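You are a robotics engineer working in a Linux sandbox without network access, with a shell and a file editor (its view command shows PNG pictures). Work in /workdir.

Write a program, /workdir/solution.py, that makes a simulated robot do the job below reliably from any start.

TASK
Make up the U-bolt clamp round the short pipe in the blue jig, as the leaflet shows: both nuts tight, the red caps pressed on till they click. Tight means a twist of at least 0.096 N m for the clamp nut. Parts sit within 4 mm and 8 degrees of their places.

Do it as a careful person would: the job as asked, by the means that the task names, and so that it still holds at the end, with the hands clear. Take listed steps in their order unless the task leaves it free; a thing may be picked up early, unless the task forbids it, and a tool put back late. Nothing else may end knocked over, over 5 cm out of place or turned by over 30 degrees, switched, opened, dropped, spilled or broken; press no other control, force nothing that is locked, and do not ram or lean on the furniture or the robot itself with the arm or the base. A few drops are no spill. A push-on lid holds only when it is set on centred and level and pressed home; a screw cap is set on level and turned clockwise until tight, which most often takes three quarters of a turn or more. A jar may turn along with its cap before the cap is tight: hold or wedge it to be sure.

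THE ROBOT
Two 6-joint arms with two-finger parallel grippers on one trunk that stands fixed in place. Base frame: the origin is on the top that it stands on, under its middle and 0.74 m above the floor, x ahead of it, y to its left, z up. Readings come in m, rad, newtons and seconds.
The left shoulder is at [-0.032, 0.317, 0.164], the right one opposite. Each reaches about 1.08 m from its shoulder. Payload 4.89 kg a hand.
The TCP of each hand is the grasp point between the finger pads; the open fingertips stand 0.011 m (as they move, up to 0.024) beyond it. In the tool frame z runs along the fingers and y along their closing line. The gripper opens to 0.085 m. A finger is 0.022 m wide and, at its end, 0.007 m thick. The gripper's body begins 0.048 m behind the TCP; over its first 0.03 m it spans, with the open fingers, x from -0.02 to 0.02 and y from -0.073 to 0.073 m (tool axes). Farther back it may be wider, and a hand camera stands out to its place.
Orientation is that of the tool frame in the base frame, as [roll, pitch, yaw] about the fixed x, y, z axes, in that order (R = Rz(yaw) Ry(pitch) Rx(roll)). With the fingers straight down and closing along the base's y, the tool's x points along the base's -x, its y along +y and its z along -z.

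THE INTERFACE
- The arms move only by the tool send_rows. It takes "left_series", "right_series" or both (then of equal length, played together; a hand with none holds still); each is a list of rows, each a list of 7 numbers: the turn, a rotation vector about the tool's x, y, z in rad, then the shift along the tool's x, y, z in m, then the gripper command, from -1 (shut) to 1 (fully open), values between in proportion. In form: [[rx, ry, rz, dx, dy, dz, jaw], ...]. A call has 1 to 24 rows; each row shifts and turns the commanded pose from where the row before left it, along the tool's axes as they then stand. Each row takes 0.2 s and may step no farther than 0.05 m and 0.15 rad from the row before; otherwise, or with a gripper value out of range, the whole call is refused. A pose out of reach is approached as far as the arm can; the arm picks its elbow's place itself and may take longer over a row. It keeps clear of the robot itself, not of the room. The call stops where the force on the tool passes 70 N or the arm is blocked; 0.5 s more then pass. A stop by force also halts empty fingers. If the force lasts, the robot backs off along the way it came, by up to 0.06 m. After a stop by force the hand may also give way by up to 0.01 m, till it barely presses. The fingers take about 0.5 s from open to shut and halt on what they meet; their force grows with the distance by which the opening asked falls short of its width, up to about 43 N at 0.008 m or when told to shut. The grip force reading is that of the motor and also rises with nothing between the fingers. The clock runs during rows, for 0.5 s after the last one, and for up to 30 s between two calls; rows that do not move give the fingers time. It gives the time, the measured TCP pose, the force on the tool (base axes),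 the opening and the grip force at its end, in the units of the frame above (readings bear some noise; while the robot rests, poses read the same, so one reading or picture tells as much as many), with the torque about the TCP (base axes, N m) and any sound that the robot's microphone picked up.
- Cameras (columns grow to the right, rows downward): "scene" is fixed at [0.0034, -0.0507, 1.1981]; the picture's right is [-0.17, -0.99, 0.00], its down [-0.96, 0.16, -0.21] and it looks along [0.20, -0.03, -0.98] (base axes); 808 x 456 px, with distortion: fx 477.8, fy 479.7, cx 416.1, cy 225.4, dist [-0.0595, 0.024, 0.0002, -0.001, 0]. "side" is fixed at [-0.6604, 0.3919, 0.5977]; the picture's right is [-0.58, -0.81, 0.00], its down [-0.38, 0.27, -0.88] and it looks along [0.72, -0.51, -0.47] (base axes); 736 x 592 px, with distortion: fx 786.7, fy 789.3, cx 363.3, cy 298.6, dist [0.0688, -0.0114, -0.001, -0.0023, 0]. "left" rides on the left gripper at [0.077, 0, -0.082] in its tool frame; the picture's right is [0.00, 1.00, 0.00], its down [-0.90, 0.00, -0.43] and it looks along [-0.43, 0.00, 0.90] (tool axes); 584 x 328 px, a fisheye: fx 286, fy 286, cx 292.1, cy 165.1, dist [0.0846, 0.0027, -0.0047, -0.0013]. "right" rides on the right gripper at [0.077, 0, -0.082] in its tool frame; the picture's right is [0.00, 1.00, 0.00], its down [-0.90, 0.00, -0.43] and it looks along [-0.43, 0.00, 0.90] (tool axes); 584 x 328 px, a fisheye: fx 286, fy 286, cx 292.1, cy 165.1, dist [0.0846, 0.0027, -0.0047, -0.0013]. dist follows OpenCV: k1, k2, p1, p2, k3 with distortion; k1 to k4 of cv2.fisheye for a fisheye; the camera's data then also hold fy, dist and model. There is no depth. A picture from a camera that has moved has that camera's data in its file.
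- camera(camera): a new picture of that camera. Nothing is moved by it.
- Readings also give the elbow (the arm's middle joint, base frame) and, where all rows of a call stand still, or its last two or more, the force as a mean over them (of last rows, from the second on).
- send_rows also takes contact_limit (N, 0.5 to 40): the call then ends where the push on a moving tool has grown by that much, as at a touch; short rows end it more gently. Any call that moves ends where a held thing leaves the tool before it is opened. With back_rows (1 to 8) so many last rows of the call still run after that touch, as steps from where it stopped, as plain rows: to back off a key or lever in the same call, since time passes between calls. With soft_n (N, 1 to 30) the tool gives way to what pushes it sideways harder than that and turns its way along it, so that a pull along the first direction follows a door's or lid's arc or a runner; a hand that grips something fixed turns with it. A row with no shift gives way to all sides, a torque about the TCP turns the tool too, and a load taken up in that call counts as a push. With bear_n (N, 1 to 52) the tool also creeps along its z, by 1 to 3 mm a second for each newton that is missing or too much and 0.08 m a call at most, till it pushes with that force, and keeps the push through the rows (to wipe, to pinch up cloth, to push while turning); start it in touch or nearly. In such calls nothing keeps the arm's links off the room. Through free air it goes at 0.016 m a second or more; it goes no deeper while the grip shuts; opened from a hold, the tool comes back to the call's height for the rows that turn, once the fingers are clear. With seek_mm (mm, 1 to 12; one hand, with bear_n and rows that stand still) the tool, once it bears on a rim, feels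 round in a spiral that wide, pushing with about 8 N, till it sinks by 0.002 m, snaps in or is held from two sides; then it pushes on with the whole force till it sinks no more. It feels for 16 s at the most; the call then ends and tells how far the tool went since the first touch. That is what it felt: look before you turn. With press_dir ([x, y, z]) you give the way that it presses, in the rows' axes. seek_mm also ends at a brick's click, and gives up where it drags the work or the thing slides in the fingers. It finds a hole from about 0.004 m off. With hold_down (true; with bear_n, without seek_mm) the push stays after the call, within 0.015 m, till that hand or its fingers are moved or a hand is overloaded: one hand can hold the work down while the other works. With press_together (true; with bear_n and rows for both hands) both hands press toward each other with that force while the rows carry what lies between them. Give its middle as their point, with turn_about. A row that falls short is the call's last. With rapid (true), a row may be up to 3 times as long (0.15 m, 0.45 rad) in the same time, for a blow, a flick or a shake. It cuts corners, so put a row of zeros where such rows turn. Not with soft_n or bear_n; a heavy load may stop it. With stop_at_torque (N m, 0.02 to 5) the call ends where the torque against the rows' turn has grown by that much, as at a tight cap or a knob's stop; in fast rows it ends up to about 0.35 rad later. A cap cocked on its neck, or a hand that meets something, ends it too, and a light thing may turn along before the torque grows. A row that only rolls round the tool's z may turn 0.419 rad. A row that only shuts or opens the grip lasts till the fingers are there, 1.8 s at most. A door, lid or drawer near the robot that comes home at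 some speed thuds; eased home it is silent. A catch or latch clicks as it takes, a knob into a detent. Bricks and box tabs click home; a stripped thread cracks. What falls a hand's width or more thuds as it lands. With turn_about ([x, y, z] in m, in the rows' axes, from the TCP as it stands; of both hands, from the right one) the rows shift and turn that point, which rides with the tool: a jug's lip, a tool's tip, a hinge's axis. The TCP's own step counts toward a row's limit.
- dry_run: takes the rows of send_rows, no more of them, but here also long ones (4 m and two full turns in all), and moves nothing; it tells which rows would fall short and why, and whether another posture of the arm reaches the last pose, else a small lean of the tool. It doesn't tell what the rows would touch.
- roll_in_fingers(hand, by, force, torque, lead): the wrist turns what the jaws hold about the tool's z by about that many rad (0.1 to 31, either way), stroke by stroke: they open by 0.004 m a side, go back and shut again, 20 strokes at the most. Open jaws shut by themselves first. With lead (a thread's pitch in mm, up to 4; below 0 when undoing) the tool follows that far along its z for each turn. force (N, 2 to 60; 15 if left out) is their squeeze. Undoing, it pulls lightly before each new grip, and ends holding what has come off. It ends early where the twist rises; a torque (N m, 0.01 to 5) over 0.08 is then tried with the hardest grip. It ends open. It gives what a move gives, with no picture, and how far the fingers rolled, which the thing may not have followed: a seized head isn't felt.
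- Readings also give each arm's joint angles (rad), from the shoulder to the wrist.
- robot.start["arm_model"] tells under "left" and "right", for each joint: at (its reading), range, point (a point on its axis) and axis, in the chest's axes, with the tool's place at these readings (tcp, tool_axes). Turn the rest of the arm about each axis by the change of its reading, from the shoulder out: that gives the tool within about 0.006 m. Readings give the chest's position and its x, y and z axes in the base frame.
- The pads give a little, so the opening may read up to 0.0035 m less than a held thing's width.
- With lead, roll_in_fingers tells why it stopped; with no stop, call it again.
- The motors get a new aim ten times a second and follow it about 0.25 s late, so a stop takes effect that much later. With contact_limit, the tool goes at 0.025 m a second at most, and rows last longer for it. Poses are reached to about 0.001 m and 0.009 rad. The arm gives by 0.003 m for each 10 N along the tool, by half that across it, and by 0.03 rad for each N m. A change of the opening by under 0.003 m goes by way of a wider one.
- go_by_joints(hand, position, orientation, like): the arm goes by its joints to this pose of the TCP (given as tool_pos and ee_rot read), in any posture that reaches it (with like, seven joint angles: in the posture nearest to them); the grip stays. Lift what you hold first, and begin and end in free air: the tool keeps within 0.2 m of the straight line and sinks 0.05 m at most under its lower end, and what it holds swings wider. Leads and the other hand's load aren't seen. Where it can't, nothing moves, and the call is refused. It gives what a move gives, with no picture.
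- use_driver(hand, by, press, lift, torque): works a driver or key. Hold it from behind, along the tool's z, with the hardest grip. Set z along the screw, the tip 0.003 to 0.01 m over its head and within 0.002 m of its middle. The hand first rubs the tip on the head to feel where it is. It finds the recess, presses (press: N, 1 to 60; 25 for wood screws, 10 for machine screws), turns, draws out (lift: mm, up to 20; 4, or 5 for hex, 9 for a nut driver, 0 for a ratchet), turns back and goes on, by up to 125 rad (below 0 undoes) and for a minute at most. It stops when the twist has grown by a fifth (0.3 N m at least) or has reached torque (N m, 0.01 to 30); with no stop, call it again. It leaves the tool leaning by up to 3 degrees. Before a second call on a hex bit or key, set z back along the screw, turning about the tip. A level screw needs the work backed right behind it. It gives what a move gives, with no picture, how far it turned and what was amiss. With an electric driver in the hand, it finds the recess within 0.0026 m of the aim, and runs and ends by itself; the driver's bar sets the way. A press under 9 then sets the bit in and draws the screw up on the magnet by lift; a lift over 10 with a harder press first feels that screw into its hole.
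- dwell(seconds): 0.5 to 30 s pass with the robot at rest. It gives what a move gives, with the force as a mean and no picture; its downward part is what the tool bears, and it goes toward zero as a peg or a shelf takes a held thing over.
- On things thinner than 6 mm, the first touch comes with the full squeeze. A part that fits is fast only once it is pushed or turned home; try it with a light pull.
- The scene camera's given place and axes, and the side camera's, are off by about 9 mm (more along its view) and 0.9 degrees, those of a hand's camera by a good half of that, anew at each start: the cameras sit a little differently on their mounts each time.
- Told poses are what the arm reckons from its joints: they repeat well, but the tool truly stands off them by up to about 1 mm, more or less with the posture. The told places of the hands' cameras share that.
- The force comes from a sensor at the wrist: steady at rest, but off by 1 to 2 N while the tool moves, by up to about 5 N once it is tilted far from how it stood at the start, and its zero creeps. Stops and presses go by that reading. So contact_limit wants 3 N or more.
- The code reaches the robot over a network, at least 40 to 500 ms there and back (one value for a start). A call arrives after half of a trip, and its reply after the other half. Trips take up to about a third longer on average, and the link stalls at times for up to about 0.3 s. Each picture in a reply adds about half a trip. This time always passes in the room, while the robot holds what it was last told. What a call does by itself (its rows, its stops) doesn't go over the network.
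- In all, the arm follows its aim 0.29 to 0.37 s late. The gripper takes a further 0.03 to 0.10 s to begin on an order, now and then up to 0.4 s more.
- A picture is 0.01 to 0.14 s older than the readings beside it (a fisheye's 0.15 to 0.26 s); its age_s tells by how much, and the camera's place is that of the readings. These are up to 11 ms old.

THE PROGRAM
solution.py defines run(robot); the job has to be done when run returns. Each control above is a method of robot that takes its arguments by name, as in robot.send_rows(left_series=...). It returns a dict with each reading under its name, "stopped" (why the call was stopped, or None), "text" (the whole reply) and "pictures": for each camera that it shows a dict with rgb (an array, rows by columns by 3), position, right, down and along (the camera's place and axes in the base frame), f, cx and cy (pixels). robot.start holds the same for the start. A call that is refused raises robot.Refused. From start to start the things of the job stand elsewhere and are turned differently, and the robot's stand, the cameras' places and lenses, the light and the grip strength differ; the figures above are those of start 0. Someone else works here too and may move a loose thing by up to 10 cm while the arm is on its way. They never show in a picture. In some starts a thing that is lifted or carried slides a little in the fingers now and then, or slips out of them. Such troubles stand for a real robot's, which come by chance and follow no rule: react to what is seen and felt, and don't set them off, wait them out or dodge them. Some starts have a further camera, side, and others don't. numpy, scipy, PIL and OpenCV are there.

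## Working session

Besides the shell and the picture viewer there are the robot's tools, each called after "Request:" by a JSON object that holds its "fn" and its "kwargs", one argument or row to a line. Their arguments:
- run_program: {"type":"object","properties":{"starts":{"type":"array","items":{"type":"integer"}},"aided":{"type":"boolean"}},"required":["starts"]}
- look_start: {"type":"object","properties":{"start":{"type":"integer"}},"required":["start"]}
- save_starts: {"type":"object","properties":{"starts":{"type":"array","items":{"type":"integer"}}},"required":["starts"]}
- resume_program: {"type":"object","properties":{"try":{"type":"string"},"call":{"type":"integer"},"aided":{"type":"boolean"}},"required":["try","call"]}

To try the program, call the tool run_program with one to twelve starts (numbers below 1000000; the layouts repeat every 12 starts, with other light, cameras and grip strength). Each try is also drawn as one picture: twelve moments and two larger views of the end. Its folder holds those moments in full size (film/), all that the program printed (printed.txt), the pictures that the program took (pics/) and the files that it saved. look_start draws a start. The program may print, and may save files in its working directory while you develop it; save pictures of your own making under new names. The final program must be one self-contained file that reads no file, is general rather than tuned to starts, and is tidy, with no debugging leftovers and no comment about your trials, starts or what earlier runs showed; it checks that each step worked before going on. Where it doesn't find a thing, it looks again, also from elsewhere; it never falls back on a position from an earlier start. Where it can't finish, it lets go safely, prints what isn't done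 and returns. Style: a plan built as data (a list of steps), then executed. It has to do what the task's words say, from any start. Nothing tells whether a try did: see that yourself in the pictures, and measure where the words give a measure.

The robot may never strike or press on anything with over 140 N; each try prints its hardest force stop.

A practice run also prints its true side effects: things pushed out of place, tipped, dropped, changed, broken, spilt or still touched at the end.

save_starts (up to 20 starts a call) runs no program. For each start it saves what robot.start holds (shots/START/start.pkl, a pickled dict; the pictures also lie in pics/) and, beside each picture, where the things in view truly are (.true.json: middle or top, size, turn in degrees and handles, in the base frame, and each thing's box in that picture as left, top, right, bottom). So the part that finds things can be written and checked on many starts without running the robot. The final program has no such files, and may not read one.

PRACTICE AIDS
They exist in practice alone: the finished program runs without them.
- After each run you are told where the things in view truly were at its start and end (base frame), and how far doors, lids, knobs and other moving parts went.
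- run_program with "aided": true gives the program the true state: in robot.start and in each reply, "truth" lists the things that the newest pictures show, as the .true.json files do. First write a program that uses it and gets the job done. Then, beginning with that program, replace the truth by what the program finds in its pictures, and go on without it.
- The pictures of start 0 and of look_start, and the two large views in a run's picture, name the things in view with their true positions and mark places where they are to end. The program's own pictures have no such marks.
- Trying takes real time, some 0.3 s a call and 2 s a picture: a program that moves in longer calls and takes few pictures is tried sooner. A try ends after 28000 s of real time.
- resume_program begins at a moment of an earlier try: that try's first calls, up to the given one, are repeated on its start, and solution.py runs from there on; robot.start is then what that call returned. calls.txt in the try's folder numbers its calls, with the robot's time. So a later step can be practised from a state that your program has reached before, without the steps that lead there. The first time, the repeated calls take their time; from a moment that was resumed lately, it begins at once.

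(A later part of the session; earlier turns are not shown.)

```bash
cd /workdir && cat src/a_geometry.py src/b_shapes.py
```

```text
"""Make up a U-bolt clamp round a short pipe in a jig, with two arms and their hand cameras.

Parts are found by fitting their edges to the pictures, moves are planned against a
model of the arms and the bench, and the job itself is the list of steps in PLAN.
Poses are 4 x 4 matrices. Lengths are in metres, but the parts are drawn in millimetres.
"""
import functools
import itertools
from dataclasses import dataclass, replace

import cv2
import numpy as np
from numpy.lib.stride_tricks import sliding_window_view
from scipy.optimize import least_squares
from scipy.spatial import ConvexHull
from scipy.spatial.transform import Rotation

MM = 0.001
PI = np.pi
X, Y, Z = np.eye(3)
inverse = np.linalg.inv


class Setback(Exception):
    """An action did not work out; the step may be tried again."""


# ---------------------------------------------------------------- geometry

def frame(place=(0, 0, 0), turn=(0, 0, 0)):
    pose = np.eye(4)
    pose[:3, :3] = cv2.Rodrigues(np.array(turn, float))[0]
    pose[:3, 3] = place
    return pose


def turned(axis, angle):
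    return frame(turn=axis * angle)


def turns(count, span=2 * PI):
    return np.arange(count) * span / count


def moved(pose, shift=(0, 0, 0), turn=(0, 0, 0)):
    """The pose shifted, and turned about its own origin, in the outer frame's axes."""
    result = frame(turn=turn) @ pose
    result[:3, 3] = pose[:3, 3] + shift
    return result


def at_height(pose, height):
    return moved(pose, (height - pose[2, 3]) * Z)


def carry(pose, points):
    if pose.ndim > 2:
        return points @ pose[:, :3, :3].transpose(0, 2, 1) + pose[:, None, :3, 3]
    return np.asarray(points) @ pose[:3, :3].T + pose[:3, 3]


def length(vectors):
    return np.sqrt(np.einsum('...i,...i', vectors, vectors))


def unit(vectors):
    return vectors / (length(vectors)[..., None] + 1e-12)


def difference(start, end):
    """The shift and the rotation vector that lead from one pose to another."""
    turn = Rotation.from_matrix(end[:3, :3] @ start[:3, :3].T).as_rotvec()
    return end[:3, 3] - start[:3, 3], turn


def straight(start, end, step=0.03, twist=0.14):
    """Evenly spaced poses along a straight line, without the first."""
    shift, turn = difference(start, end)
    count = int(max(length(shift) / step, length(turn) / twist)) + 1
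    return [moved(start, shift * k / count, turn * k / count) for k in range(1, count + 1)]


def segment_distance(points, starts, ends):
    """Distances from points (..., n, 3) to segments (..., m, 3), as (..., n, m)."""
    along = (ends - starts)[..., None, :, :]
    offset = points[..., :, None, :] - starts[..., None, :, :]
    share = np.einsum('...i,...i', offset, along) / (length(along) ** 2 + 1e-12)
    return length(offset - np.clip(share, 0, 1)[..., None] * along)


def hull(points):
    """The faces of a convex solid, as rows (normal, offset) that are negative inside."""
    return np.unique(ConvexHull(points).equations.round(7), axis=0)


def beyond(direction, offset):
    """The solid that fills all space from this offset on, in this direction."""
    return np.append(-direction, offset)[None]


def corners(xs, ys, zs):
    return np.array(list(itertools.product(xs, ys, zs)), float)


def solid_distances(points, solids):
    """A lower bound on the distance from each point to each solid."""
    return np.stack([(points @ faces[:, :3].T + faces[:, 3]).max(-1) for faces in solids], -1)


def screened(points, eye, solids, inset=0.3 * MM):
    """Which points have a solid between them and the eye."""
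    hidden = np.zeros(len(points), bool)
    for faces in solids:
        depth = points @ faces[:, :3].T + faces[:, 3] + inset
        rate = (eye - points) @ faces[:, :3].T + 1e-12
        enter = np.where(rate < 0, -depth / rate, 0).max(1).clip(0)
        leave = np.where(rate > 0, -depth / rate, 1).min(1).clip(None, 1)
        hidden |= enter < leave
    return hidden


# ---------------------------------------------------------------- the things

class Shape:
    """What a thing looks like: its edges, its round bars and the solids that it fills.

    Of a dull thing, only the edges that lie on its silhouette can be seen.
    """

    def __init__(self, dull=False):
        self.dull = dull
        self.edges = np.zeros((0, 6))
        self.bars = np.zeros((0, 7))
        self.vertices = self.cores = np.zeros((0, 3))
        self.solids = []

    def line(self, start, end, spacing=4):
        self.edges = np.vstack([self.edges, self.spaced(start, end, spacing)])
        return self

    @staticmethod
    def spaced(start, end, spacing):
        run = np.subtract(end, start, dtype=float)
        count = max(2, round(length(run) / spacing))
        points = start + run * np.linspace(0, 1, count + 2)[1:-1, None]
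        return np.hstack([points * MM, np.tile(unit(run), (count, 1))])

    def loop(self, points, spacing=4):
        for start, end in zip(points, np.roll(points, 1, axis=0)):
            self.line(start, end, spacing)
        return self

    def rectangle(self, xs, ys, z, spacing=4):
        return self.loop(corners(xs, ys, [z])[[0, 1, 3, 2]], spacing)

    def ring(self, centre, radius, axis=Z, count=20):
        points = circle(centre, radius, axis, count)
        tangents = unit(np.cross(axis, points - centre))
        self.edges = np.vstack([self.edges, np.hstack([points * MM, tangents])])
        return self

    def solid(self, points):
        self.vertices = np.vstack([self.vertices, points * MM])
        inner = [share * points + (1 - share) * points.mean(0) for share in (0.4, 0.8)]
        self.cores = np.vstack([self.cores, np.vstack(inner) * MM])
        self.solids.append(hull(points * MM))
        return self

    def box(self, xs, ys, zs):
        return self.solid(corners(xs, ys, zs))

    def rod(self, start, end, radius, sides=12):
        axis = unit(np.subtract(end, start, dtype=float))
        return self.solid(np.vstack([circle(at, radius, axis, sides) for at in (start, end)]))

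    def bar(self, start, end, radius, spacing=4):
        spine = self.spaced(start, end, spacing)
        for side in (-1, 1):
            self.bars = np.vstack([self.bars, np.insert(spine, 6, side * radius * MM, axis=1)])
        return self.rod(start, end, radius)

    def solids_at(self, pose):
        return [faces @ inverse(pose) for faces in self.solids]

    def outline(self, eye):
        """Points and directions of the edges that show from the eye (in the shape's frame)."""
        spine, axis, radius = self.bars[:, :3], self.bars[:, 3:6], self.bars[:, 6:]
        across = np.cross(axis, eye - spine)
        lean = (radius / length(across)[:, None]).clip(-1, 1)
        rim = np.sqrt(1 - lean ** 2) * unit(across) + lean * np.cross(unit(across), axis)
        edges = np.vstack([self.edges, np.hstack([spine + radius * rim, axis])])
        edges = edges[~screened(edges[:, :3], eye, self.solids)]
        if self.dull:
            edges = edges[~screened(edges[:, :3], 2 * edges[:, :3] - eye, self.solids, 0.1 * MM)]
        return edges[:, :3], edges[:, 3:]


def circle(centre, radius, axis=Z, count=12):
    first = Y if abs(axis[0]) > 0.9 else unit(X - axis[0] * axis)
    angles = np.arange(count)[:, None] * 2 * PI / count
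    return centre + radius * (np.cos(angles) * first + np.sin(angles) * np.cross(axis, first))


def jig_shape():
    shape = Shape().box((-42, 42), (-56, 56), (0, 8)).box((-12, 12), (-78, 78), (0, 4))
    for s in (-1, 1):
        shape.line((42 * s, -56, 8), (42 * s, 56, 8)).line((-12, 78 * s, 4), (12, 78 * s, 4))
        shape.line((-14, 46 * s, 58), (14, 46 * s, 58), 3).ring((0, 68 * s, 8), 5, count=12)
        shape.line((36 * s, -12, 20.5), (36 * s, 12, 20.5))
        shape.box((-14, 14), (23.3 * s, 46 * s), (8, 58)).box((8 * s, 36 * s), (-12, 12), (8, 20.5))
        for r in (-1, 1):
            shape.line((12 * r, 56 * s, 8), (42 * r, 56 * s, 8))
            shape.line((12 * r, 56 * s, 4), (12 * r, 78 * s, 4))
            shape.line((14 * r, 23.3 * s, 58), (14 * r, 46 * s, 58), 3)
            shape.line((8 * s, 12 * r, 20.5), (36 * s, 12 * r, 20.5))
    return shape


def leaflet_shape():
    shape = Shape().line((0, -210, 2), (0, 210, 2), 10)
    for y in (-210, 210):
        shape.line((0, y, 2), (46, y, 68), 4)
    return shape.solid(np.vstack([corners((0, 193), (-210, 210), [0]),
                                  corners((183, 193), (-210, 210), [265])]))


def holder_shape():
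    shape = Shape(dull=True).box((-35, 35), (-60, 60), (0, 6))
    shape.rectangle((-35, 35), (-60, 60), 0).rectangle((-35, 35), (-60, 60), 6)
    return shape.box((-14, 14), (22, 46), (6, 51)).box((-14, 14), (-46, -22), (6, 51))


def board_shape():
    shape = Shape().rectangle((-30, 30), (-58, 58), 15).box((-30, 30), (-58, 58), (0, 15))
    shape.rectangle((-30, 30), (-58, 58), 0)
    return shape.rod((0, -28, 15), (0, -28, 26), 9).rod((0, 28, 15), (0, 28, 26), 9)


def rest_shape():
    shape = Shape(dull=True).box((-22, 22), (-30, 30), (0, 10)).rectangle((-22, 22), (-30, 30), 0)
    for ys in ((-30, -18), (18, 30)):
        shape.box((-22, 22), ys, (10, 20)).rectangle((-22, 22), ys, 20)
    return shape.rectangle((-22, 22), (-18, 18), 10)


def ubolt_shape():
    shape = Shape()
    bend = [(0, 28 * np.cos(a), 34 - 28 * np.sin(a)) for a in np.linspace(0, PI, 9)]
    for start, end in zip(bend, bend[1:]):
        shape.bar(start, end, 6, 5)
    for y in (-28, 28):
        shape.bar((0, y, 34), (0, y, 88), 6).ring((0, y, 89), 5.3)
    return shape


def stud_tips_shape():
    shape = Shape()
    for y in (-28, 28):
        shape.bar((0, y, 78), (0, y, 88), 6, 1.5).ring((0, y, 89), 5.3)
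    return shape


def pipe_shape():
    shape = Shape().bar((-42, 0, 21), (42, 0, 21), 21, 3)
    for x, radius in itertools.product((-42, 42), (18, 21)):
        shape.ring((x, 0, 21), radius, X, 20)
    return shape


def saddle_shape():
    shape = Shape().rectangle((-42, 42), (-13, 13), 17).box((-42, 42), (-13, 13), (8.5, 16.5))
    for s in (-1, 1):
        profile = np.array([(8.5 * s, 0, 8.5), (18.5 * s, 0, 0), (20 * s, 0, 8.5), (42 * s, 0, 8.5)])
        shape.solid(np.vstack([profile[:3] - 13 * Y, profile[:3] + 13 * Y]))
        shape.ring((28 * s, 0, 17), 6.7).ring((28 * s, 0, 8.4), 6.7)
        for point in profile[[0, 1, 3]]:
            shape.line(point - 13 * Y, point + 13 * Y)
        for side in (-13 * Y, 13 * Y):
            shape.line(*profile[:2] + side).line(*profile[2:] + side)
    return shape


def washer_shape():
    shape = Shape().ring((0, 0, 3.1), 12.1, count=28).ring((0, 0, 3.1), 6.5)
    return shape.rod((0, 0, 0), (0, 0, 2.5), 12)


def nut_shape():
    shape = Shape().ring((0, 0, 11.8), 6.1).rod((0, 0, 0), (0, 0, 10.2), 10.75, 6)
    for z in (1.3, 10.6):
        shape.loop(circle((0, 0, z), 10.75, count=6), 2.7)
    return shape


def cap_shape():
    shape = Shape().bar((0, 0, 0), (0, 0, 14.4), 7.8, 3)
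    return shape.ring((0, 0, 14.4), 7.5).ring((0, 0, 0.5), 7.8)


def tinted(colour, red, green, blue):
    """Whether a patch has this colour, given its channels as multiples of the bench top's."""
    return {'red': red > 1.5 * green,
            'yellow': green > 1.1 * blue and red < 1.25 * green,
            'wood': green > 1.2 * blue and red > 1.17 * green,
            'blue': blue > 1.3 * red,
            'black': green < 0.56,
            'grey': 0.33 < green < 1,
            'white': min(red, green, blue) > 1.05,
            'steel': green > 0.5 and max(red, green, blue) < 1.25 * min(red, green, blue)}[colour]


@dataclass
class Hold:
    """Where a thing is gripped, in mm: the point between the pads, the thing's span there, and
    how far past the point the fingertips go. Unless turned, they come down z and close along y.
    """
    point: tuple
    span: float
    depth: float
    turn: tuple = (0, 0, 0)

    def tool(self, tilt=0.0, aside=0.0):
        """The tool's pose in the thing's frame."""
        reach = self.depth * MM - fingertip(self.span * MM)
        return (frame(np.array(self.point) * MM, self.turn) @ DOWN @ turned(Y, tilt)
                @ frame((aside, 0, reach)))


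@dataclass(eq=False)
class Kind:
    """A kind of thing, which looks the same after a turn of 1/folds about z.

    It is mounted by the first of its holds; the others only serve to move it to a better place.
    tumbles are the turns (about y, after one about z) with which it may lie after a fall.
    support is the share of its edges that a picture must show for it to count as found.
    """
    name: str
    shape: Shape
    colour: str
    folds: int
    count: int = 1
    holds: tuple = ()
    tumbles: tuple = ()
    carries: tuple = ()
    support: float = 0.6

    @property
    def width(self):
        return self.holds[0].span * MM

    @property
    def radius(self):
        return length(self.shape.vertices[:, :2]).max()

    @property
    def large(self):
        return self.radius > 0.03

    def underside(self, pose):
        return carry(pose, self.shape.vertices)[:, 2].min()

    def resting(self, pitch=0.0, roll=0.0):
        """The pose in which it rests over the origin after such a tumble."""
        pose = turned(Y, pitch) @ turned(Z, roll)
        sway = carry(pose, self.shape.vertices).mean(0) - self.shape.vertices.mean(0)
        return moved(pose, -np.append(sway[:2], self.underside(pose)))

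    def lies(self, pitch=0.0, roll=0.0):
        """That pose, turned to all sides."""
        span, pose = 2 * PI / (1 if pitch % PI else self.folds), self.resting(pitch, roll)
        yaws = turns(int(span * self.radius / 0.004) or 1, span) - span / 2
        return [turned(Z, yaw) @ pose for yaw in yaws if self is not LEAFLET or abs(yaw) < 0.6]


ROUND, TOPPLED = 12, ((PI / 2, 0),)
OVERTURNED = (PI, 0), (PI / 2, PI / 2)
PROPPED = TOPPLED + ((1.15, 0), (2, 0), (0.7, 0), (PI / 2, 0.55), (PI / 2, -0.55))
UBOLT_HOLDS = (Hold((0, 0, 76), 68, 12), Hold((0, 0, 42), 68, 5, PI / 2 * Y),
               Hold((0, 0, 6), 12, 5, unit(X + Y + Z) * 2 * PI / 3),
               *(Hold((0, y, z), 12, 5, PI / 2 * Y) for y in (-28, 28) for z in (44, 70)))
PIPE_HOLDS = (Hold((-29, 0, 21), 42, 9),
              *(Hold((x, 0, 21), 42, 5, lean * X) for x in (-29, 0) for lean in (-0.35, 0, 0.35)))
SADDLE_HOLDS = (*(Hold((x, 0, 12.5), 26, 3.5) for x in (0, -28, 28)),
                Hold((20, 0, 10), 26, 3, PI * Y),
                *(Hold((33, 3 * s, 12.5), 8, 6, PI * unit(Z + s * Y)) for s in (-1, 1)))
NUT_HOLDS = Hold((0, 0, 5), 19, 3), Hold((0, 0, 5), 20.5, 3, PI / 6 * Z)
UBOLT = Kind('U-bolt', ubolt_shape(), 'steel', 2, 1, UBOLT_HOLDS, PROPPED, support=0.53)
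PIPE = Kind('pipe', pipe_shape(), 'steel', 2, 1, PIPE_HOLDS, support=0.54)
SADDLE = Kind('saddle', saddle_shape(), 'yellow', 2, 1, SADDLE_HOLDS, OVERTURNED, support=0.66)
WASHER = Kind('washer', washer_shape(), 'steel', ROUND, 2, (Hold((0, 0, 1.25), 24, 3.75),))
NUT = Kind('nut', nut_shape(), 'steel', 6, 2, NUT_HOLDS, support=0.53)
CAP = Kind('cap', cap_shape(), 'red', ROUND, 2, (Hold((0, 0, 8), 16, 4.5),), TOPPLED)
JIG = Kind('jig', jig_shape(), 'blue', 2, carries=((UBOLT, (0, 0, 0.007)),))
LEAFLET = Kind('leaflet', leaflet_shape(), 'white', 1, support=0.66)
PIPE_REST = Kind('pipe rest', rest_shape(), 'wood', 2)
HOLDER = Kind('holder', holder_shape(), 'black', 2, carries=((UBOLT, (0, 0, 0.007)),))
BOARD = Kind('washer board', board_shape(), 'grey', 2,
             carries=((WASHER, (0, -0.028, 0.026)), (WASHER, (0, 0.028, 0.026))))
LOOSE = (BOARD, WASHER, HOLDER, UBOLT, PIPE_REST, SADDLE, CAP, NUT, PIPE)
STUD_TIPS = stud_tips_shape()


@dataclass(eq=False)
class Thing:
    kind: Kind
    pose: np.ndarray
    support: float = 1.0

    @property
    def solids(self):
        return self.kind.shape.solids_at(self.pose)

    @property
    def centre(self):
        return carry(self.pose, self.kind.shape.vertices.mean(0))

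    @property
    def upright(self):
        return self.pose[2, 2] > 0.9

    @property
    def fallen(self):
        return self.kind is UBOLT and not self.upright

    @property
    def rest(self):
        """How it is put on the bench. An overturned saddle is stood on end, to tip the right way up."""
        if self.kind is SADDLE and not self.upright:
            return SADDLE.resting(-1.35)
        return self.kind.resting(-PI / 2 * (self.kind is UBOLT))

    @property
    def loads(self):
        """The parts that this stand is made for, each in its place."""
        return [Thing(kind, self.pose @ frame(place)) for kind, place in self.kind.carries]

    def bears(self, thing):
        return any(load.kind is thing.kind and length(load.centre - thing.centre) < 0.015
                   for load in self.loads)


def clash(one, other):
    """Whether two things would stand in each other."""
    def enters(a, b):
        return solid_distances(carry(a.pose, a.kind.shape.cores), b.solids).min() < -leeway

    leeway = max({UBOLT: 0.004, LEAFLET: 0.025}.get(thing.kind, 0) for thing in (one, other))
    related = one.bears(other) or other.bears(one)
    return not related and (enters(one, other) or enters(other, one))
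```

```bash
cd /workdir && cat src/c_vision.py
```

```text
# ---------------------------------------------------------------- seeing

CELL, TILE, DIRECTIONS = 1.5 * MM, 54, 8
MAP_CORNER, MAP_CELLS = np.array([-0.24, -0.72]), np.array([600, 920])


class Sight:
    """What a hand's camera takes in from one pose of the hand."""

    def __init__(self, arm, tool, screens):
        self.arm, self.lens, self.tool, self.screens = arm, arm.lens, tool, screens

    @property
    def eye(self):
        return carry(self.tool, self.arm.mount[:3, 3])

    def spread(self, angle):
        """How far from the picture's middle a ray at this angle falls, in focal lengths."""
        k = np.append(self.lens.get('dist', []), np.zeros(5))
        if self.lens.get('model') == 'fisheye':
            return angle * np.polyval([k[3], k[2], k[1], k[0], 1], angle ** 2)
        slope = np.tan(angle)
        return slope * np.polyval([k[4], k[1], k[0], 1], slope ** 2)

    def project(self, points):
        local = carry(inverse(self.tool @ self.arm.mount), points)
        aside = length(local[..., :2]) + 1e-12
        scale = self.spread(np.arctan2(aside, local[..., 2]).clip(0, 1.4)) / aside
        focus = self.lens['f'], self.lens.get('fy', self.lens['f'])
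        return local[..., :2] * scale[..., None] * focus + (self.lens['cx'], self.lens['cy'])

    def shows(self, points, screens=(), border=3):
        pixels = self.project(points)
        seen = ((pixels > border) & (pixels + border < self.lens['rgb'].shape[1::-1])).all(-1)
        seen[seen] = ~screened(points[seen], self.eye, [*self.screens, *screens])
        return seen

    def displays(self, thing, screens, share):
        """Whether this share of the thing's outline is in sight, and not too far aslant."""
        shape, pose = thing.kind.shape, thing.pose
        seen = self.shows(carry(pose, shape.outline(carry(inverse(pose), self.eye))[0]), screens)
        steep = max(unit(self.eye - point)[2] for point in (thing.centre, pose[:3, 3]))
        return seen.sum() > share * len(seen) and steep > 0.7

    def covers(self, spots, screens=(), radius=0.02):
        """Which spots of the bench show whole, and not too far aslant to make out a part."""
        rims = (spots[:, None] + circle(0.01 * Z, radius, count=4)).reshape(-1, 3)
        whole = self.shows(rims, screens).reshape(-1, 4).all(1)
        return whole & (unit(self.eye - spots)[:, 2] > 0.74)


class View(Sight):
    """A picture from a hand's camera."""

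    def __init__(self, arm, tool, screens, rgb):
        super().__init__(arm, tool, screens)
        self.rgb = cv2.GaussianBlur(rgb.astype(np.float32), (0, 0), 0.7)
        self.slopes = np.gradient(self.rgb, axis=(1, 0))
        self.grain = np.percentile(length(np.hypot(*self.slopes)), 40)
        self.grey = np.median(self.rgb[:len(rgb) * 2 // 3].reshape(-1, 3), axis=0)

    def outline(self, shape, pose, screens=()):
        """The shape's visible edge points, and the edges' normals in the picture."""
        points, tangents = shape.outline(carry(inverse(pose), self.eye))
        seen = self.shows(carry(pose, points), screens)
        points, tangents = points[seen], tangents[seen]
        run = self.project(carry(pose, points + MM * tangents)) - self.project(carry(pose, points))
        return points, unit(run[:, ::-1] * (1, -1))

    def coloured(self, kind, pose, screens=()):
        """Whether the picture has the kind's colour just inside its outline."""
        points, _ = self.outline(kind.shape, pose, screens)
        if not len(points):
            return False
        inside = carry(pose, 0.8 * points + 0.2 * kind.shape.edges[:, :3].mean(0))
        patch = sampled(self.rgb, self.project(inside)[None])[0]
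        return tinted(kind.colour, *(np.median(patch, axis=0) + 4) / (self.grey + 4))

    def matches(self, shape, pose, reach, screens=()):
        """For each edge point, the nearest clear edge of the picture within reach (pixels)."""
        points, normals = self.outline(shape, pose, screens)
        if not len(points):
            return points, normals, normals, np.zeros(0)
        pixels = self.project(carry(pose, points))
        steps = np.arange(-reach - 0.5, reach + 0.51, 0.5)
        grid = pixels[:, None] + steps[:, None] * normals[:, None]
        right, down = (sampled(slope, grid, cv2.INTER_CUBIC) for slope in self.slopes)
        cos, sin = normals.T[..., None, None]
        slope, askew = length(right * cos + down * sin), length(right * sin - down * cos)[:, 1:-1]
        before, peak, after = slope[:, :-2], slope[:, 1:-1], slope[:, 2:]
        offset = steps[1:-1] + (before - after) / np.minimum(before - 2 * peak + after, -1e-6) / 4
        strength = np.where((peak >= before) & (peak >= after) & (peak > askew), peak, 0)
        best = np.arange(len(points)), (strength * np.exp(-(steps[1:-1] / reach) ** 2)).argmax(1)
        weights = (strength ** 2 / (strength ** 2 + 2 * askew ** 2 + (2.5 * self.grain) ** 2))[best]
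        return points, normals, pixels + offset[best].clip(-9, 9)[:, None] * normals, weights

    def gleam(self, shape, poses, seen=slice(None)):
        """For each pose, how clearly the shape's bars show as light streaks with darker sides."""
        bars = shape.bars[seen]
        points = carry(poses, bars[:, :3])
        across = unit(np.cross(carry(poses, bars[:, :3] + bars[:, 3:6]) - points, self.eye - points))
        light = np.array([sampled(self.rgb, self.project(points + aside * MM * across))[..., :2]
                          for aside in (-7, 7, -2.5, 0, 2.5)]).mean(-1) + 8
        contrast = np.log(light[2:].mean(0) / light[:2].max(0)).clip(-0.05)
        return (contrast / (np.abs(contrast) + 0.15)).mean(-1)

    def bulge(self, pose):
        """How much lighter a pipe at this pose shows along its middle than along its sides."""
        spine, axis = carry(pose, PIPE.shape.bars[:, :3]), pose[:3, 0]
        across = unit(np.cross(axis, self.eye - spine)) * PIPE.width / 2
        skin = np.array([spine + np.sin(angle) * across + np.cos(angle) * np.cross(across, axis)
                         for angle in (-1, 1, -0.4, 0, 0.4)])
        light = sampled(self.rgb, self.project(skin)).mean(-1) + 8
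        return np.percentile(np.log(light[2:].mean(0) / light[:2].mean(0)), 25).clip(-0.2, 0.35)

    def edge_map(self, screens):
        """How clear an edge each cell of the bench top shows, for each direction of edge."""
        ticks = [low + (4 * np.arange(n // 4) + 1.5) * CELL for low, n in zip(MAP_CORNER, MAP_CELLS)]
        coarse = np.stack(np.meshgrid(*ticks, [0.0], indexing='ij'), -1)[:, :, 0]
        seen = self.shows(coarse.reshape(-1, 3), screens).reshape(coarse.shape[:2])
        pixels, seen = (cv2.resize(part.astype(np.float32), None, fx=4, fy=4)
                        for part in (self.project(coarse), seen))
        plan = cv2.GaussianBlur(sampled(self.rgb, pixels), (0, 0), 0.6)
        slope_x, slope_y = np.gradient(plan, axis=(0, 1))
        xx, xy, yy = (np.einsum('ijk,ijk->ij', a, b) for a, b in
                      ((slope_x, slope_x), (slope_x, slope_y), (slope_y, slope_y)))
        layers = []
        for angle in np.arange(DIRECTIONS) * PI / DIRECTIONS:
            along = xx * np.cos(angle) ** 2 + xy * np.sin(2 * angle) + yy * np.sin(angle) ** 2
            clear = (xx + yy - 3 * along).clip(0) / (xx + yy + (2 * self.grain) ** 2)
            clear = np.where(seen > 0.9, clear, 0.1).astype(np.float32)
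            layers.append((clear + cv2.dilate(clear, np.ones((3, 3)))) / 2)
        return sliding_window_view(np.array(layers), (TILE, TILE), axis=(1, 2))

    def proposals(self, edge_map, shape, poses, tiles):
        """Shifted copies of these poses where the shape matches the map, the best first."""
        found, eye = [], self.eye
        steep = unit(eye - tiles)[:, 2]
        for tile in tiles[(self.shows(tiles, border=-40) & (steep > 0.62)) | (steep > 0.8)]:
            scores = []
            for pose in (moved(pose, tile) for pose in poses):
                points, tangents = shape.outline(carry(inverse(pose), eye))
                rays = carry(pose, [points, points + MM * tangents]) - eye
                stretch = -eye[2] / rays[..., 2:]
                spots, ahead = (eye + rays * stretch)[..., :2]
                layer = np.round(np.arctan2(*(ahead - spots).T[::-1]) * DIRECTIONS / PI).astype(int)
                cells = np.round((spots - MAP_CORNER) / CELL - TILE / 2).clip(0, MAP_CELLS - TILE)
                scores.append(edge_map[(layer % DIRECTIONS, *cells.astype(int).T)].sum(0)
                              / (len(spots) + 1))
            best, choice = np.max(scores, 0), np.argmax(scores, 0)
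            for cell in np.argwhere((best > 0.3) & (best == cv2.dilate(best, np.ones((9, 9))))):
                shift = np.append((cell - TILE / 2) * CELL / np.append(stretch, 1).mean(), 0)
                found.append((best[tuple(cell)], moved(poses[choice[tuple(cell)]], tile + shift)))
        taken = []
        for _, pose in sorted(found, key=lambda find: -find[0])[:80]:
            if all(length(pose[:3, 3] - place) > 0.005 for place in taken):
                taken.append(pose[:3, 3])
                yield pose


def sampled(image, pixels, method=cv2.INTER_LINEAR):
    return cv2.remap(image, pixels.astype(np.float32), None, method,
                     borderMode=cv2.BORDER_REPLICATE)


def misfit(view, pose, matches):
    points, normals, targets, _ = matches
    return ((view.project(carry(pose, points)) - targets) * normals).sum(1)


def support(view, pose, matches):
    """The share of a shape's edges that were found where they should be."""
    hits = matches[3] * (np.abs(misfit(view, pose, matches)) < 1)
    return hits.sum() / (len(hits) + 2)


def fit(view, shape, guess, slack, screens=(), axes=np.eye(3), reaches=(4, 2.5, 1.5)):
    """The pose near the guess that best lays the shape's edges on the picture's edges.

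    slack gives the likely error of the guess along and about the axes; 0 holds it.
    Returns the pose and its support.
    """
    spans = np.diag(slack)[:, np.nonzero(slack)[0]]
    state = np.zeros(spans.shape[1])

    def posed(values):
        return moved(guess, axes @ (spans @ values)[:3], axes @ (spans @ values)[3:])

    def errors(values):
        return np.append(misfit(view, posed(values), found) * found[3], 0.2 * values)

    for reach in reaches:
        found = view.matches(shape, posed(state), reach, screens)
        state = least_squares(errors, state, loss='cauchy', f_scale=reach / 3, max_nfev=8).x
    return posed(state), support(view, posed(state), found)


def best_fit(view, shape, guesses, slack, *args, **options):
    best = guesses[0], 0.0
    for guess in guesses:
        best = max(best, fit(view, shape, guess, slack, *args, **options), key=lambda f: f[1])
        if best[1] > 0.85:
            break
    return best


def around(pose, radius):
    """The pose, and four more that are shifted a little to each side."""
    return [pose] + [moved(pose, shift) for shift in circle(0 * Z, radius, count=4)]


def fit_resting(view, thing, screens, leaning):
    kind, guess = thing.kind, thing.pose
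    spin = 0 if kind.folds == ROUND and thing.upright else 0.005 / kind.radius
    twists = [spin * Z, *circle(0 * Z, 0.1, count=4 * leaning)]
    starts = around(guess, 0.003) + [moved(guess, turn=twist) for twist in twists]
    slack = [0.004, 0.004, 0.002 * leaning, 0.15 * leaning, 0.15 * leaning, spin]
    pose, backing = best_fit(view, kind.shape, starts, slack, screens)
    if kind is PIPE:
        backing += 0.4 * view.bulge(pose)
    return Thing(kind, pose, backing * (1 if view.coloured(kind, pose, screens) else 0.6))


def fit_fallen(views, thing, solids):
    """Find how a bent bar lies by ever finer random trials: flat, unless something props it up.

    One view is enough to keep track of it, but it takes two that agree to count as a find.
    """
    def refined(pose, freedom):
        def varied(trial):
            return moved(pose @ to_middle, *trial) @ inverse(to_middle)

        for spread in 0.87 ** np.arange(16):
            trials = RANDOM.normal(0, spread, (120, 2, 3)) * [[0.005], [0.13]] * freedom
            poses = np.array([varied(trial) for trial in trials])
            gaps = solid_distances(carry(poses, spine), [*solids, beyond(-Z, 0)]).min(-1)
            scores = np.mean([view.gleam(kind.shape, poses, seen) for view, seen in sights], 0)
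            scores -= 60 * (0.005 - gaps).clip(0).mean(-1)
            pose = varied(trials[scores.argsort()[-8:]].mean(0))
        return pose

    kind = thing.kind
    spine, to_middle = kind.shape.bars[:, :3], frame(kind.shape.vertices.mean(0))
    sights = [(view, view.shows(carry(thing.pose, spine) + 0.008 * Z, solids)) for view in views]
    sights = [(view, seen) for view, seen in sights
              if seen.mean() > 0.6 and unit(view.eye - thing.centre)[2] > 0.7][-5:]
    if len(sights) < 2:
        glimpse = views[-1].gleam(kind.shape, thing.pose[None])[0]
        return replace(thing, support=min(glimpse, kind.support))
    pose = refined(thing.pose, 1)
    middle = carry(pose, to_middle[:3, 3]) * (1, 1, 0)
    flat = frame(middle, np.arctan2(pose[1, 2], pose[0, 2]) * Z) @ kind.resting(PI / 2)
    if solid_distances(carry(flat, spine), solids).min() > 0.003:
        pose = refined(flat @ turned(Z, PI * (pose[2, 0] > 0)), [X + Y, Z])
    backing = sorted(view.gleam(kind.shape, pose[None], seen)[0] for view, seen in sights)[-2]
    return Thing(kind, pose, backing)


def sighting(view, shape, guess):
    """The edges of a thing that stands within a few centimetres of the guess."""
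    place = guess[:3, 3]
    poses = [moved(guess, -place, yaw * Z) for yaw in np.linspace(-0.08, 0.08, 9)]
    guesses = list(view.proposals(view.edge_map(()), shape, poses, place[None]))[:2] + [guess]
    pose, _ = best_fit(view, shape, guesses, [0.01, 0.01, 0.005, 0, 0, 0.03], reaches=(5, 3, 2))
    return view.matches(shape, pose, 2)


def adjust_mount(arm, views, shape, guess):
    """Fit the camera's mount and a fixed thing's pose to several views; returns that pose."""
    def apply(state):
        arm.mount = arm.told_mount @ frame(0.004 * state[:3], 0.007 * state[3:6])
        return moved(guess, (*0.02 * state[6:8], 0), 0.05 * state[8] * Z)

    def errors(state):
        pose = apply(state)
        misfits = [misfit(view, pose, edges) * edges[3] for view, edges in zip(views, found)]
        return np.concatenate(misfits + [0.5 * state])

    state, found = np.zeros(9), [sighting(view, shape, guess) for view in views]
    for reach in (3, 2, 1.5, 1.5):
        state = least_squares(errors, state, loss='soft_l1', f_scale=0.4).x
        pose = apply(state)
        found = [view.matches(shape, pose, reach) for view in views]
    if min(support(view, pose, edges) for view, edges in zip(views, found)) < 0.35:
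        arm.mount = arm.told_mount
        raise Setback(f'the views from the {arm.hand} hand disagree')
    return pose
```

```bash
cd /workdir && cat src/d_motion.py src/e_arm.py
```

```text
# ---------------------------------------------------------------- the arms

HANDS = {'right': -1, 'left': 1}
DOWN = turned(X, PI)
JOINT_LOW = np.array([-1.5, -1.6, 0.2, -1.1, 0.5, -2.98])
JOINT_HIGH = np.array([2.45, 1.9, 2.8, 4.7, 2.64, 2.98])
JOINT_COST = np.array([1, 1, 0.8, 0.5, 0.5, 0.25])
PARKED = {'left': np.array([1.75, 0.03, 0.45, 0.48, PI / 2, 0.5]),
          'right': np.array([2.3, 0.0, 0.45, 0.45, PI / 2, 0.5])}
UPPER_ARM, FOREARM, WRIST_SIDE, WRIST_LINK, HAND_LENGTH = 0.425, 0.392, 0.134, 0.1, 0.242
FULLY_OPEN = 0.085
RANDOM = np.random.default_rng(0)

# Capsules of an arm: foot, shoulder, upper arm, elbow, forearm and three wrist links.
LINK_RADII = np.array([0.082, 0.066, 0.058, 0.06, 0.042, 0.042, 0.042, 0.042])
LINK_BALLS = [0, 4, 9, 4, 12, 6, 5, 5]
# Capsules of the camera mast between the arms: start, end, radius.
MAST = np.array([[0, 0, 0, 0, 0, 0.035, 0.052],
                 [0, 0, 0.1, -0.1, 0, 0.5, 0.02],
                 [-0.07, 0.012, 0.1, 0.064, 0.012, 0.1, 0.018],
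                 [-0.07, -0.012, 0.1, 0.064, -0.012, 0.1, 0.018],
                 [-0.1, 0, 0.5, -0.2, 0, 0.9, 0.035],
                 [-0.24, 0, 0.9, -0.1, 0, 0.9, 0.08]])
FEET = np.array([[0, 0, 0], [0.06, -0.42, 0], [0.06, 0.42, 0]])


def arm_root(hand):
    return np.array([0.06, 0.42 * HANDS[hand], 0.164])


def arm_axes(hand, swing):
    """The level directions along the arm's plane and across it."""
    cos, sin, side = np.cos(swing), np.sin(swing), HANDS[hand]
    return cos * X - side * sin * Y, -sin * X - side * cos * Y


def forward(hand, joints):
    """Tool poses, and the starts and ends of the links' capsules, for rows of joint angles."""
    swing, lift, bend, nod, lean, roll = np.atleast_2d(joints).T[..., None]
    out, across = arm_axes(hand, swing)
    root = arm_root(hand) + 0 * out
    upper = UPPER_ARM * (np.sin(lift) * out + np.cos(lift) * Z)
    elbow = root + 0.007 * across + upper
    wrist = elbow + FOREARM * (np.sin(lift + bend) * out + np.cos(lift + bend) * Z)
    knuckle = wrist + (WRIST_SIDE - 0.007) * across
    pitch = lift + bend - nod
    link = np.cos(pitch) * out - np.sin(pitch) * Z
    head = knuckle + WRIST_LINK * link
    z = np.cos(lean) * across - np.sin(lean) * (np.sin(pitch) * out + np.cos(pitch) * Z)
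    x = HANDS[hand] * np.sin(roll) * np.cross(z, link) - np.cos(roll) * link
    tools = np.tile(np.eye(4), (len(out), 1, 1))
    tools[:, :3] = np.stack([x, np.cross(z, x), z, head + HAND_LENGTH * z], -1)
    starts = [root - 0.16 * Z, root, root + 0.138 * across, elbow, elbow,
              wrist - 0.02 * across, knuckle - 0.015 * link, head - 0.02 * z]
    ends = [root - 0.07 * Z, root + 0.158 * across, root + 0.138 * across + upper,
            elbow + 0.145 * across, wrist, knuckle, head + 0.01 * link, head + 0.1 * z]
    return tools, np.stack(starts, 1), np.stack(ends, 1)


def backward(hand, tools):
    """Joint angles for tool poses, with the elbow up; rows of NaN where there are none."""
    tools = np.reshape(tools, (-1, 4, 4))
    x, z = tools[:, :3, 0], tools[:, :3, 2]
    head = tools[:, :3, 3] - HAND_LENGTH * z - arm_root(hand)
    with np.errstate(invalid='ignore'):
        swing = (np.arctan2(-HANDS[hand] * head[:, 1], head[:, 0])
                 - np.arcsin(WRIST_SIDE / length(head[:, :2])))
        out, across = arm_axes(hand, swing[:, None])
        lean = np.arccos((z * across).sum(1))
        pitch = np.arctan2(-(z * out).sum(1), -z[:, 2])
        link = np.cos(pitch)[:, None] * out - np.sin(pitch)[:, None] * Z
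        knuckle = head - WRIST_LINK * link
        far, high = (knuckle * out).sum(1), knuckle[:, 2]
        bend = np.arccos((far ** 2 + high ** 2 - UPPER_ARM ** 2 - FOREARM ** 2)
                         / (2 * UPPER_ARM * FOREARM))
    lift = np.arctan2(far, high) - np.arctan2(FOREARM * np.sin(bend),
                                              UPPER_ARM + FOREARM * np.cos(bend))
    roll = np.arctan2(HANDS[hand] * (x * np.cross(z, link)).sum(1), -(x * link).sum(1))
    joints = np.stack([swing, lift, bend, lift + bend - pitch, lean, roll], 1)
    joints[~((joints > JOINT_LOW) & (joints < JOINT_HIGH)).all(1)] = np.nan
    return joints


def fingertip(opening):
    """How far the fingertips stand beyond the TCP; they swing on parallel links."""
    return np.sqrt(0.057 ** 2 - (opening / 2 - 0.0063) ** 2) - 0.033


def hand_balls(opening):
    """Balls (x, y, z, radius) in the tool's frame that cover the gripper and its camera."""
    half, tip = opening / 2, fingertip(opening)
    balls = [(0, 0, -0.11, 0.04), (0.05, 0, -0.11, 0.016), (0.083, 0, -0.094, 0.024)]
    for side in (-1, 1):
        balls += [(x, side * (half + 0.0035), tip - back, 0.0045)
                  for x in (-0.0075, 0, 0.0075) for back in (0.0045, 0.012)]
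        for x in (-0.005, 0.005):
            balls += [(x, side * (half + 0.007), tip - 0.024, 0.008),
                      (x, side * (half + 0.012), tip - 0.04, 0.013),
                      (x, side * (0.5 * half + 0.033), tip - 0.06, 0.016),
                      (x, side * (0.25 * half + 0.047), -0.07, 0.017)]
        balls.append((0, side * 0.02, -0.076, 0.028))
    return np.array(balls)


def fingers_shape(opening):
    """The fingers as they stand in the hand camera's way."""
    half, tip = opening / 2 / MM, fingertip(opening) / MM
    shape = Shape()
    for s in (-1, 1):
        shape.solid(np.vstack([corners((-12, 12), (s * half, s * (half + 9)), [tip + 1]),
                               corners((-12, 12), (s * half, s * (half + 20)), [tip - 38])]))
        shape.solid(np.vstack([corners((-20, 20), (s * half, s * (half + 32)), [tip - 37]),
                               corners((-20, 20), (s * 8, s * 75), [-70])]))
    return shape


def arm_capsules(hand, joints):
    _, starts, ends = forward(hand, joints)
    return np.column_stack([starts[0], ends[0], LINK_RADII])


def capsule_solids(capsules):
    shape = Shape()
    for capsule in capsules / MM:
        shape.rod(capsule[:3], capsule[3:6], 0.92 * capsule[6], 8)
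    return shape.solids


@dataclass
class Space:
    """What an arm keeps clear of: things by the gap, the robot and the room by the berth."""
    hand: str
    balls: np.ndarray
    capsules: np.ndarray
    room: list
    things: list
    gap: float
    berth: float

    def margins(self, joints):
        """The room to spare at each row of joint angles, from each obstacle."""
        tools, starts, ends = forward(self.hand, joints)
        link = np.repeat(np.arange(8), LINK_BALLS)
        share = np.concatenate([np.linspace(0, 1, count) for count in LINK_BALLS])[:, None]
        in_hand = carry(tools, self.balls[:, :3])
        points = np.hstack([starts[:, link] * (1 - share) + ends[:, link] * share, in_hand])
        radii = np.concatenate([LINK_RADII[link], self.balls[:, 3]])[:, None]
        wrist = sum(LINK_BALLS[:5])
        others = segment_distance(points, self.capsules[:, :3], self.capsules[:, 3:6])
        own = segment_distance(points[:, wrist:], starts[:, :3], ends[:, :3])
        spare = [others - self.capsules[:, 6] - radii - self.berth,
                 own - LINK_RADII[:3] - radii[wrist:] - 0.008,
                 solid_distances(points, self.room) - radii - self.berth,
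                 solid_distances(points[:, wrist:], self.things) - radii[wrist:] - self.gap]
        return np.hstack([part.min(1) for part in spare])

    def clearance(self, joints):
        """The least margin at each row of joint angles; below zero where the arm cannot be."""
        joints = np.atleast_2d(joints)
        result = np.full(len(joints), -1.0)
        rows = np.flatnonzero(~np.isnan(joints).any(1))
        for first in range(0, len(rows), 200):
            result[rows[first:first + 200]] = self.margins(joints[rows[first:first + 200]]).min(1)
        return result

    def clearance_at(self, tools):
        return self.clearance(backward(self.hand, tools))

    def passable(self, start, end, least):
        count = int(np.abs((end - start) * JOINT_COST).sum() / 0.025) + 2
        way = np.linspace(start, end, count)
        return all((self.margins(part) >= least).all() for part in (way[::8], way))

    def route(self, start, goal, rounds):
        """Joint angles to pass through, from two random trees grown till they meet."""
        least = np.minimum(0, self.margins([start, goal]).min(0) - MM)
        if self.passable(start, goal, least):
            return [start, goal]
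        low, high = np.minimum(start, goal), np.maximum(start, goal)
        trees = [[start]], [[goal]]
        vias = [backward(self.hand, moved(tool, rise * Z))[0]
                for rise in (0.03, 0.06, 0.15) for tool in forward(self.hand, [start, goal])[0]]
        for spread in np.linspace(0.3, 1.2, rounds):
            via = RANDOM.uniform(low - spread, high + spread)
            via[3:5] = np.array([via[1] + via[2], PI / 2]) + RANDOM.normal(0, 0.1 * spread, 2)
            vias.append(np.clip(via, JOINT_LOW, JOINT_HIGH))
        vias = np.array(vias)[self.clearance(vias) > 0]
        detours = length((vias - start) * JOINT_COST) + length((vias - goal) * JOINT_COST)
        for via in vias[detours.argsort()]:
            joined = []
            for tree in trees:
                nearest = sorted(tree, key=lambda way: length((way[-1] - via) * JOINT_COST))
                way = next((w for w in nearest[:3] if self.passable(w[-1], via, least)), None)
                if way:
                    tree.append(way + [via])
                    joined.append(way)
            if len(joined) == 2:
                return self.shortened(joined[0] + [via] + joined[1][::-1], least)
        return None

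    def shortened(self, way, least):
        for skip in range(len(way) - 1, 1, -1):
            if self.passable(way[0], way[skip], least):
                return way[:1] + self.shortened(way[skip:], least)
        return way[:1] + self.shortened(way[1:], least) if len(way) > 1 else way


def poses_along(hand, way):
    """Tool poses, one for each row, that take the arm through these joint angles."""
    poses = []
    for start, end in zip(way, way[1:]):
        fine = forward(hand, np.linspace(start, end, 21))[0]
        steps = np.array([difference(a, b) for a, b in zip(fine, fine[1:])])
        count = int((20 * length(steps) / [0.04, 0.135]).max()) + 1
        poses += list(forward(hand, np.linspace(start, end, count + 1)[1:])[0])
        poses.append(poses[-1])
    return poses


def rows_between(start, poses, opening):
    jaw = float(np.clip(2 * opening / FULLY_OPEN - 1, -1, 1))
    rows = []
    for before, after in zip([start] + poses, poses):
        shift, turn = difference(np.eye(4), inverse(before) @ after)
        rows.append([*turn.tolist(), *shift.tolist(), jaw])
    return rows




# ---------------------------------------------------------------- driving an arm

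CLICKS = 'click', 'snap'


class Arm:
    """One arm: its readings, its moves, its camera and what it holds."""

    def __init__(self, bench, hand):
        self.bench, self.hand = bench, hand
        self.aim, self.opening = self.tool, FULLY_OPEN
        self.lens = self.picture()
        self.mount = self.told_mount = inverse(self.tool) @ self.camera_pose(self.lens)
        self.jig = self.load = self.grasp = self.grip = None

    def read(self, name):
        return self.bench.readings[f'{self.hand}_{name}']

    @property
    def tool(self):
        turn = Rotation.from_euler('xyz', self.read('ee_rot')).as_rotvec()
        return frame(self.read('tool_pos'), turn)

    @property
    def joints(self):
        return np.delete(self.read('joint angles'), 2)

    @property
    def other(self):
        return next(arm for arm in self.bench.arms if arm is not self)

    @property
    def parked(self):
        return np.abs(self.joints - PARKED[self.hand]).max() < 0.15

    def effort(self, tools):
        """How much moving it takes to get to each of these poses."""
        way = np.abs((backward(self.hand, tools) - self.joints) * JOINT_COST).sum(1)
        return way + (0 if self.other.parked else 3)

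    def can_descend(self, tool, opening, without=(), roomy=False):
        """Whether the hand can come straight down to this pose, past all but these things."""
        joints = backward(self.hand, [moved(tool, rise * Z) for rise in np.linspace(0, 0.125, 6)])
        if np.isnan(joints).any():
            return False
        space = self.bench.space(self, opening, without=without)
        return (replace(space, gap=0.003, berth=0.018) if roomy else space).clearance(joints).min() > 0

    def may_descend(self, hover, tool, opening):
        """Whether the robot itself would let the hand go down from the one pose to the other."""
        self.other.park()
        self.jaws(opening)
        way = next(self.ways_to(backward(self.hand, hover)[0]), None)
        return way and self.may_follow(way + [tool @ frame(0.003 * Z)])

    def may_follow(self, poses):
        rows = self.rows(poses[:-2:len(poses) // 22 + 1] + poses[-2:])
        return 'fall short' not in self.call('dry_run', **rows)['text']

    def call(self, control, **arguments):
        try:
            reply = getattr(self.bench.robot, control)(**arguments)
        except self.bench.robot.Refused as refusal:
            self.aim = self.tool
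            raise Setback(f'the robot refused a move: {refusal}') from refusal
        self.bench.readings.update(reply)
        if any(word in str(reply.get('heard')) for word in CLICKS):
            self.bench.clicked.add(self.bench.working_on)
        return reply

    def rows(self, poses):
        return {f'{self.hand}_series': rows_between(self.aim, poses, self.opening)}

    def send(self, poses, **options):
        """Go through the poses. Returns whether a guarded move ended at a touch."""
        for first in range(0, len(poses), 24):
            part = poses[first:first + 24]
            reply = self.call('send_rows', **self.rows(part), **options)
            short = length(difference(part[-1], self.tool)[0]) > 0.012 and 'bear_n' not in options
            astray = reply['stopped'] or 'bear_n' in options or 'out of reach' in reply['text']
            self.aim = self.tool if astray or short else part[-1]
            self.check_load()
            if reply['stopped'] and 'as much as was asked' in reply['stopped']:
                return True
            if reply['stopped'] or short:
                raise Setback(reply['stopped'] or f'the {self.hand} arm fell short')
        return False

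    def check_load(self):
        if self.load and self.read('opening') < 0.4 * self.grasp.width + 0.6 * self.opening:
            thing, self.load = self.load, None
            self.bench.lose(thing, self.tool[:3, 3])
            raise Setback(f'the {thing.kind.name} slipped out of the fingers')

    def glide(self, goal, step=0.025):
        self.send(straight(self.aim, goal, step) + [goal])

    def feel(self, goal, force=4, step=0.004):
        """Move straight and slowly; returns whether something was touched on the way."""
        return self.send(straight(self.aim, goal, step) + [goal], contact_limit=force)

    def settle(self, goal):
        """Go to the goal, then take out what is left of the error."""
        self.glide(goal)
        for _ in range(3):
            error = difference(self.tool, goal)[0]
            if length(error * (1, 1, 0.5)) < 0.45 * MM:
                break
            self.glide(moved(self.aim, error - 0.3 * MM * unit(error)))
        self.aim = goal
        if length(difference(self.tool, goal)[0]) > 0.002:
            self.aim = self.tool
            raise Setback(f'the {self.hand} arm fell short')

    def rise(self, height):
        self.glide(moved(self.aim, max(height - self.aim[2, 3], 0) * Z))

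    def jaws(self, opening):
        self.opening = opening
        self.send([self.aim])

    def release(self, opening):
        self.load = None
        self.jaws(min(opening, FULLY_OPEN))

    def press(self, force):
        """Bear on what the fingers touch, and draw back."""
        self.send([self.aim] * 8, bear_n=force)
        self.glide(moved(self.aim, 0.03 * Z))
        self.aim = self.tool

    def roll(self, angle, torque, pitch):
        """Screw on what is between the fingers. Returns how far, and whether it met the torque."""
        reply = self.call('roll_in_fingers', hand=self.hand, by=angle, torque=torque, lead=pitch / MM)
        self.aim = self.tool
        return reply['fingers rolled'], 'torque asked for' in (reply['stopped'] or '')

    def ways_to(self, goal):
        """Ways to these joint angles: with the usual berth, then a wide one, then a narrow one."""
        opening = max(self.opening, self.read('opening'))
        space = self.bench.space(self, opening, travelling=True, other=self.other.joints)
        for berth, rounds in ((space.berth, 150), (0.055, 150), (0.012, 600)):
            route = replace(space, berth=berth).route(self.joints, goal, rounds)
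            if route:
                yield poses_along(self.hand, route)

    def follow(self, goal):
        way = None
        for way in self.ways_to(goal):
            if len(way) < 6 or self.may_follow(way):
                break
        if not way:
            raise Setback(f'the {self.hand} arm has no clear way')
        self.send(way)
        self.aim = self.tool

    def park(self):
        if not self.parked:
            self.follow(PARKED[self.hand])

    def travel(self, tool):
        self.other.park()
        self.follow(backward(self.hand, tool)[0])

    def picture(self):
        return self.bench.robot.camera(camera=self.hand)['pictures'][self.hand]

    @staticmethod
    def camera_pose(picture):
        axes = np.column_stack([picture['right'], picture['down'], picture['along']])
        return frame(picture['position'], Rotation.from_matrix(axes).as_rotvec())

    def screens(self, tool, opening, joints):
        """The parts of the robot that may stand in this camera's way."""
        own = capsule_solids(arm_capsules(self.hand, joints)[:3])
        return fingers_shape(opening).solids_at(tool) + own + STANDING[self.other.hand]

    def look(self):
        picture, tool = self.picture(), self.tool
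        tool[:3, :3] = (self.camera_pose(picture) @ inverse(self.told_mount))[:3, :3]
        screens = self.screens(tool, self.read('opening'), self.joints)
        return View(self, tool, screens, picture['rgb'])


STANDING = {hand: capsule_solids(np.vstack([MAST[:4], arm_capsules(hand, joints)[:3]]))
            for hand, joints in PARKED.items()}


def over(place, height, yaw, tilt=0.0):
    """A tool pose with the fingers down, tilted about their closing line."""
    return frame((place[0], place[1], height), yaw * Z) @ DOWN @ turned(Y, tilt)
```

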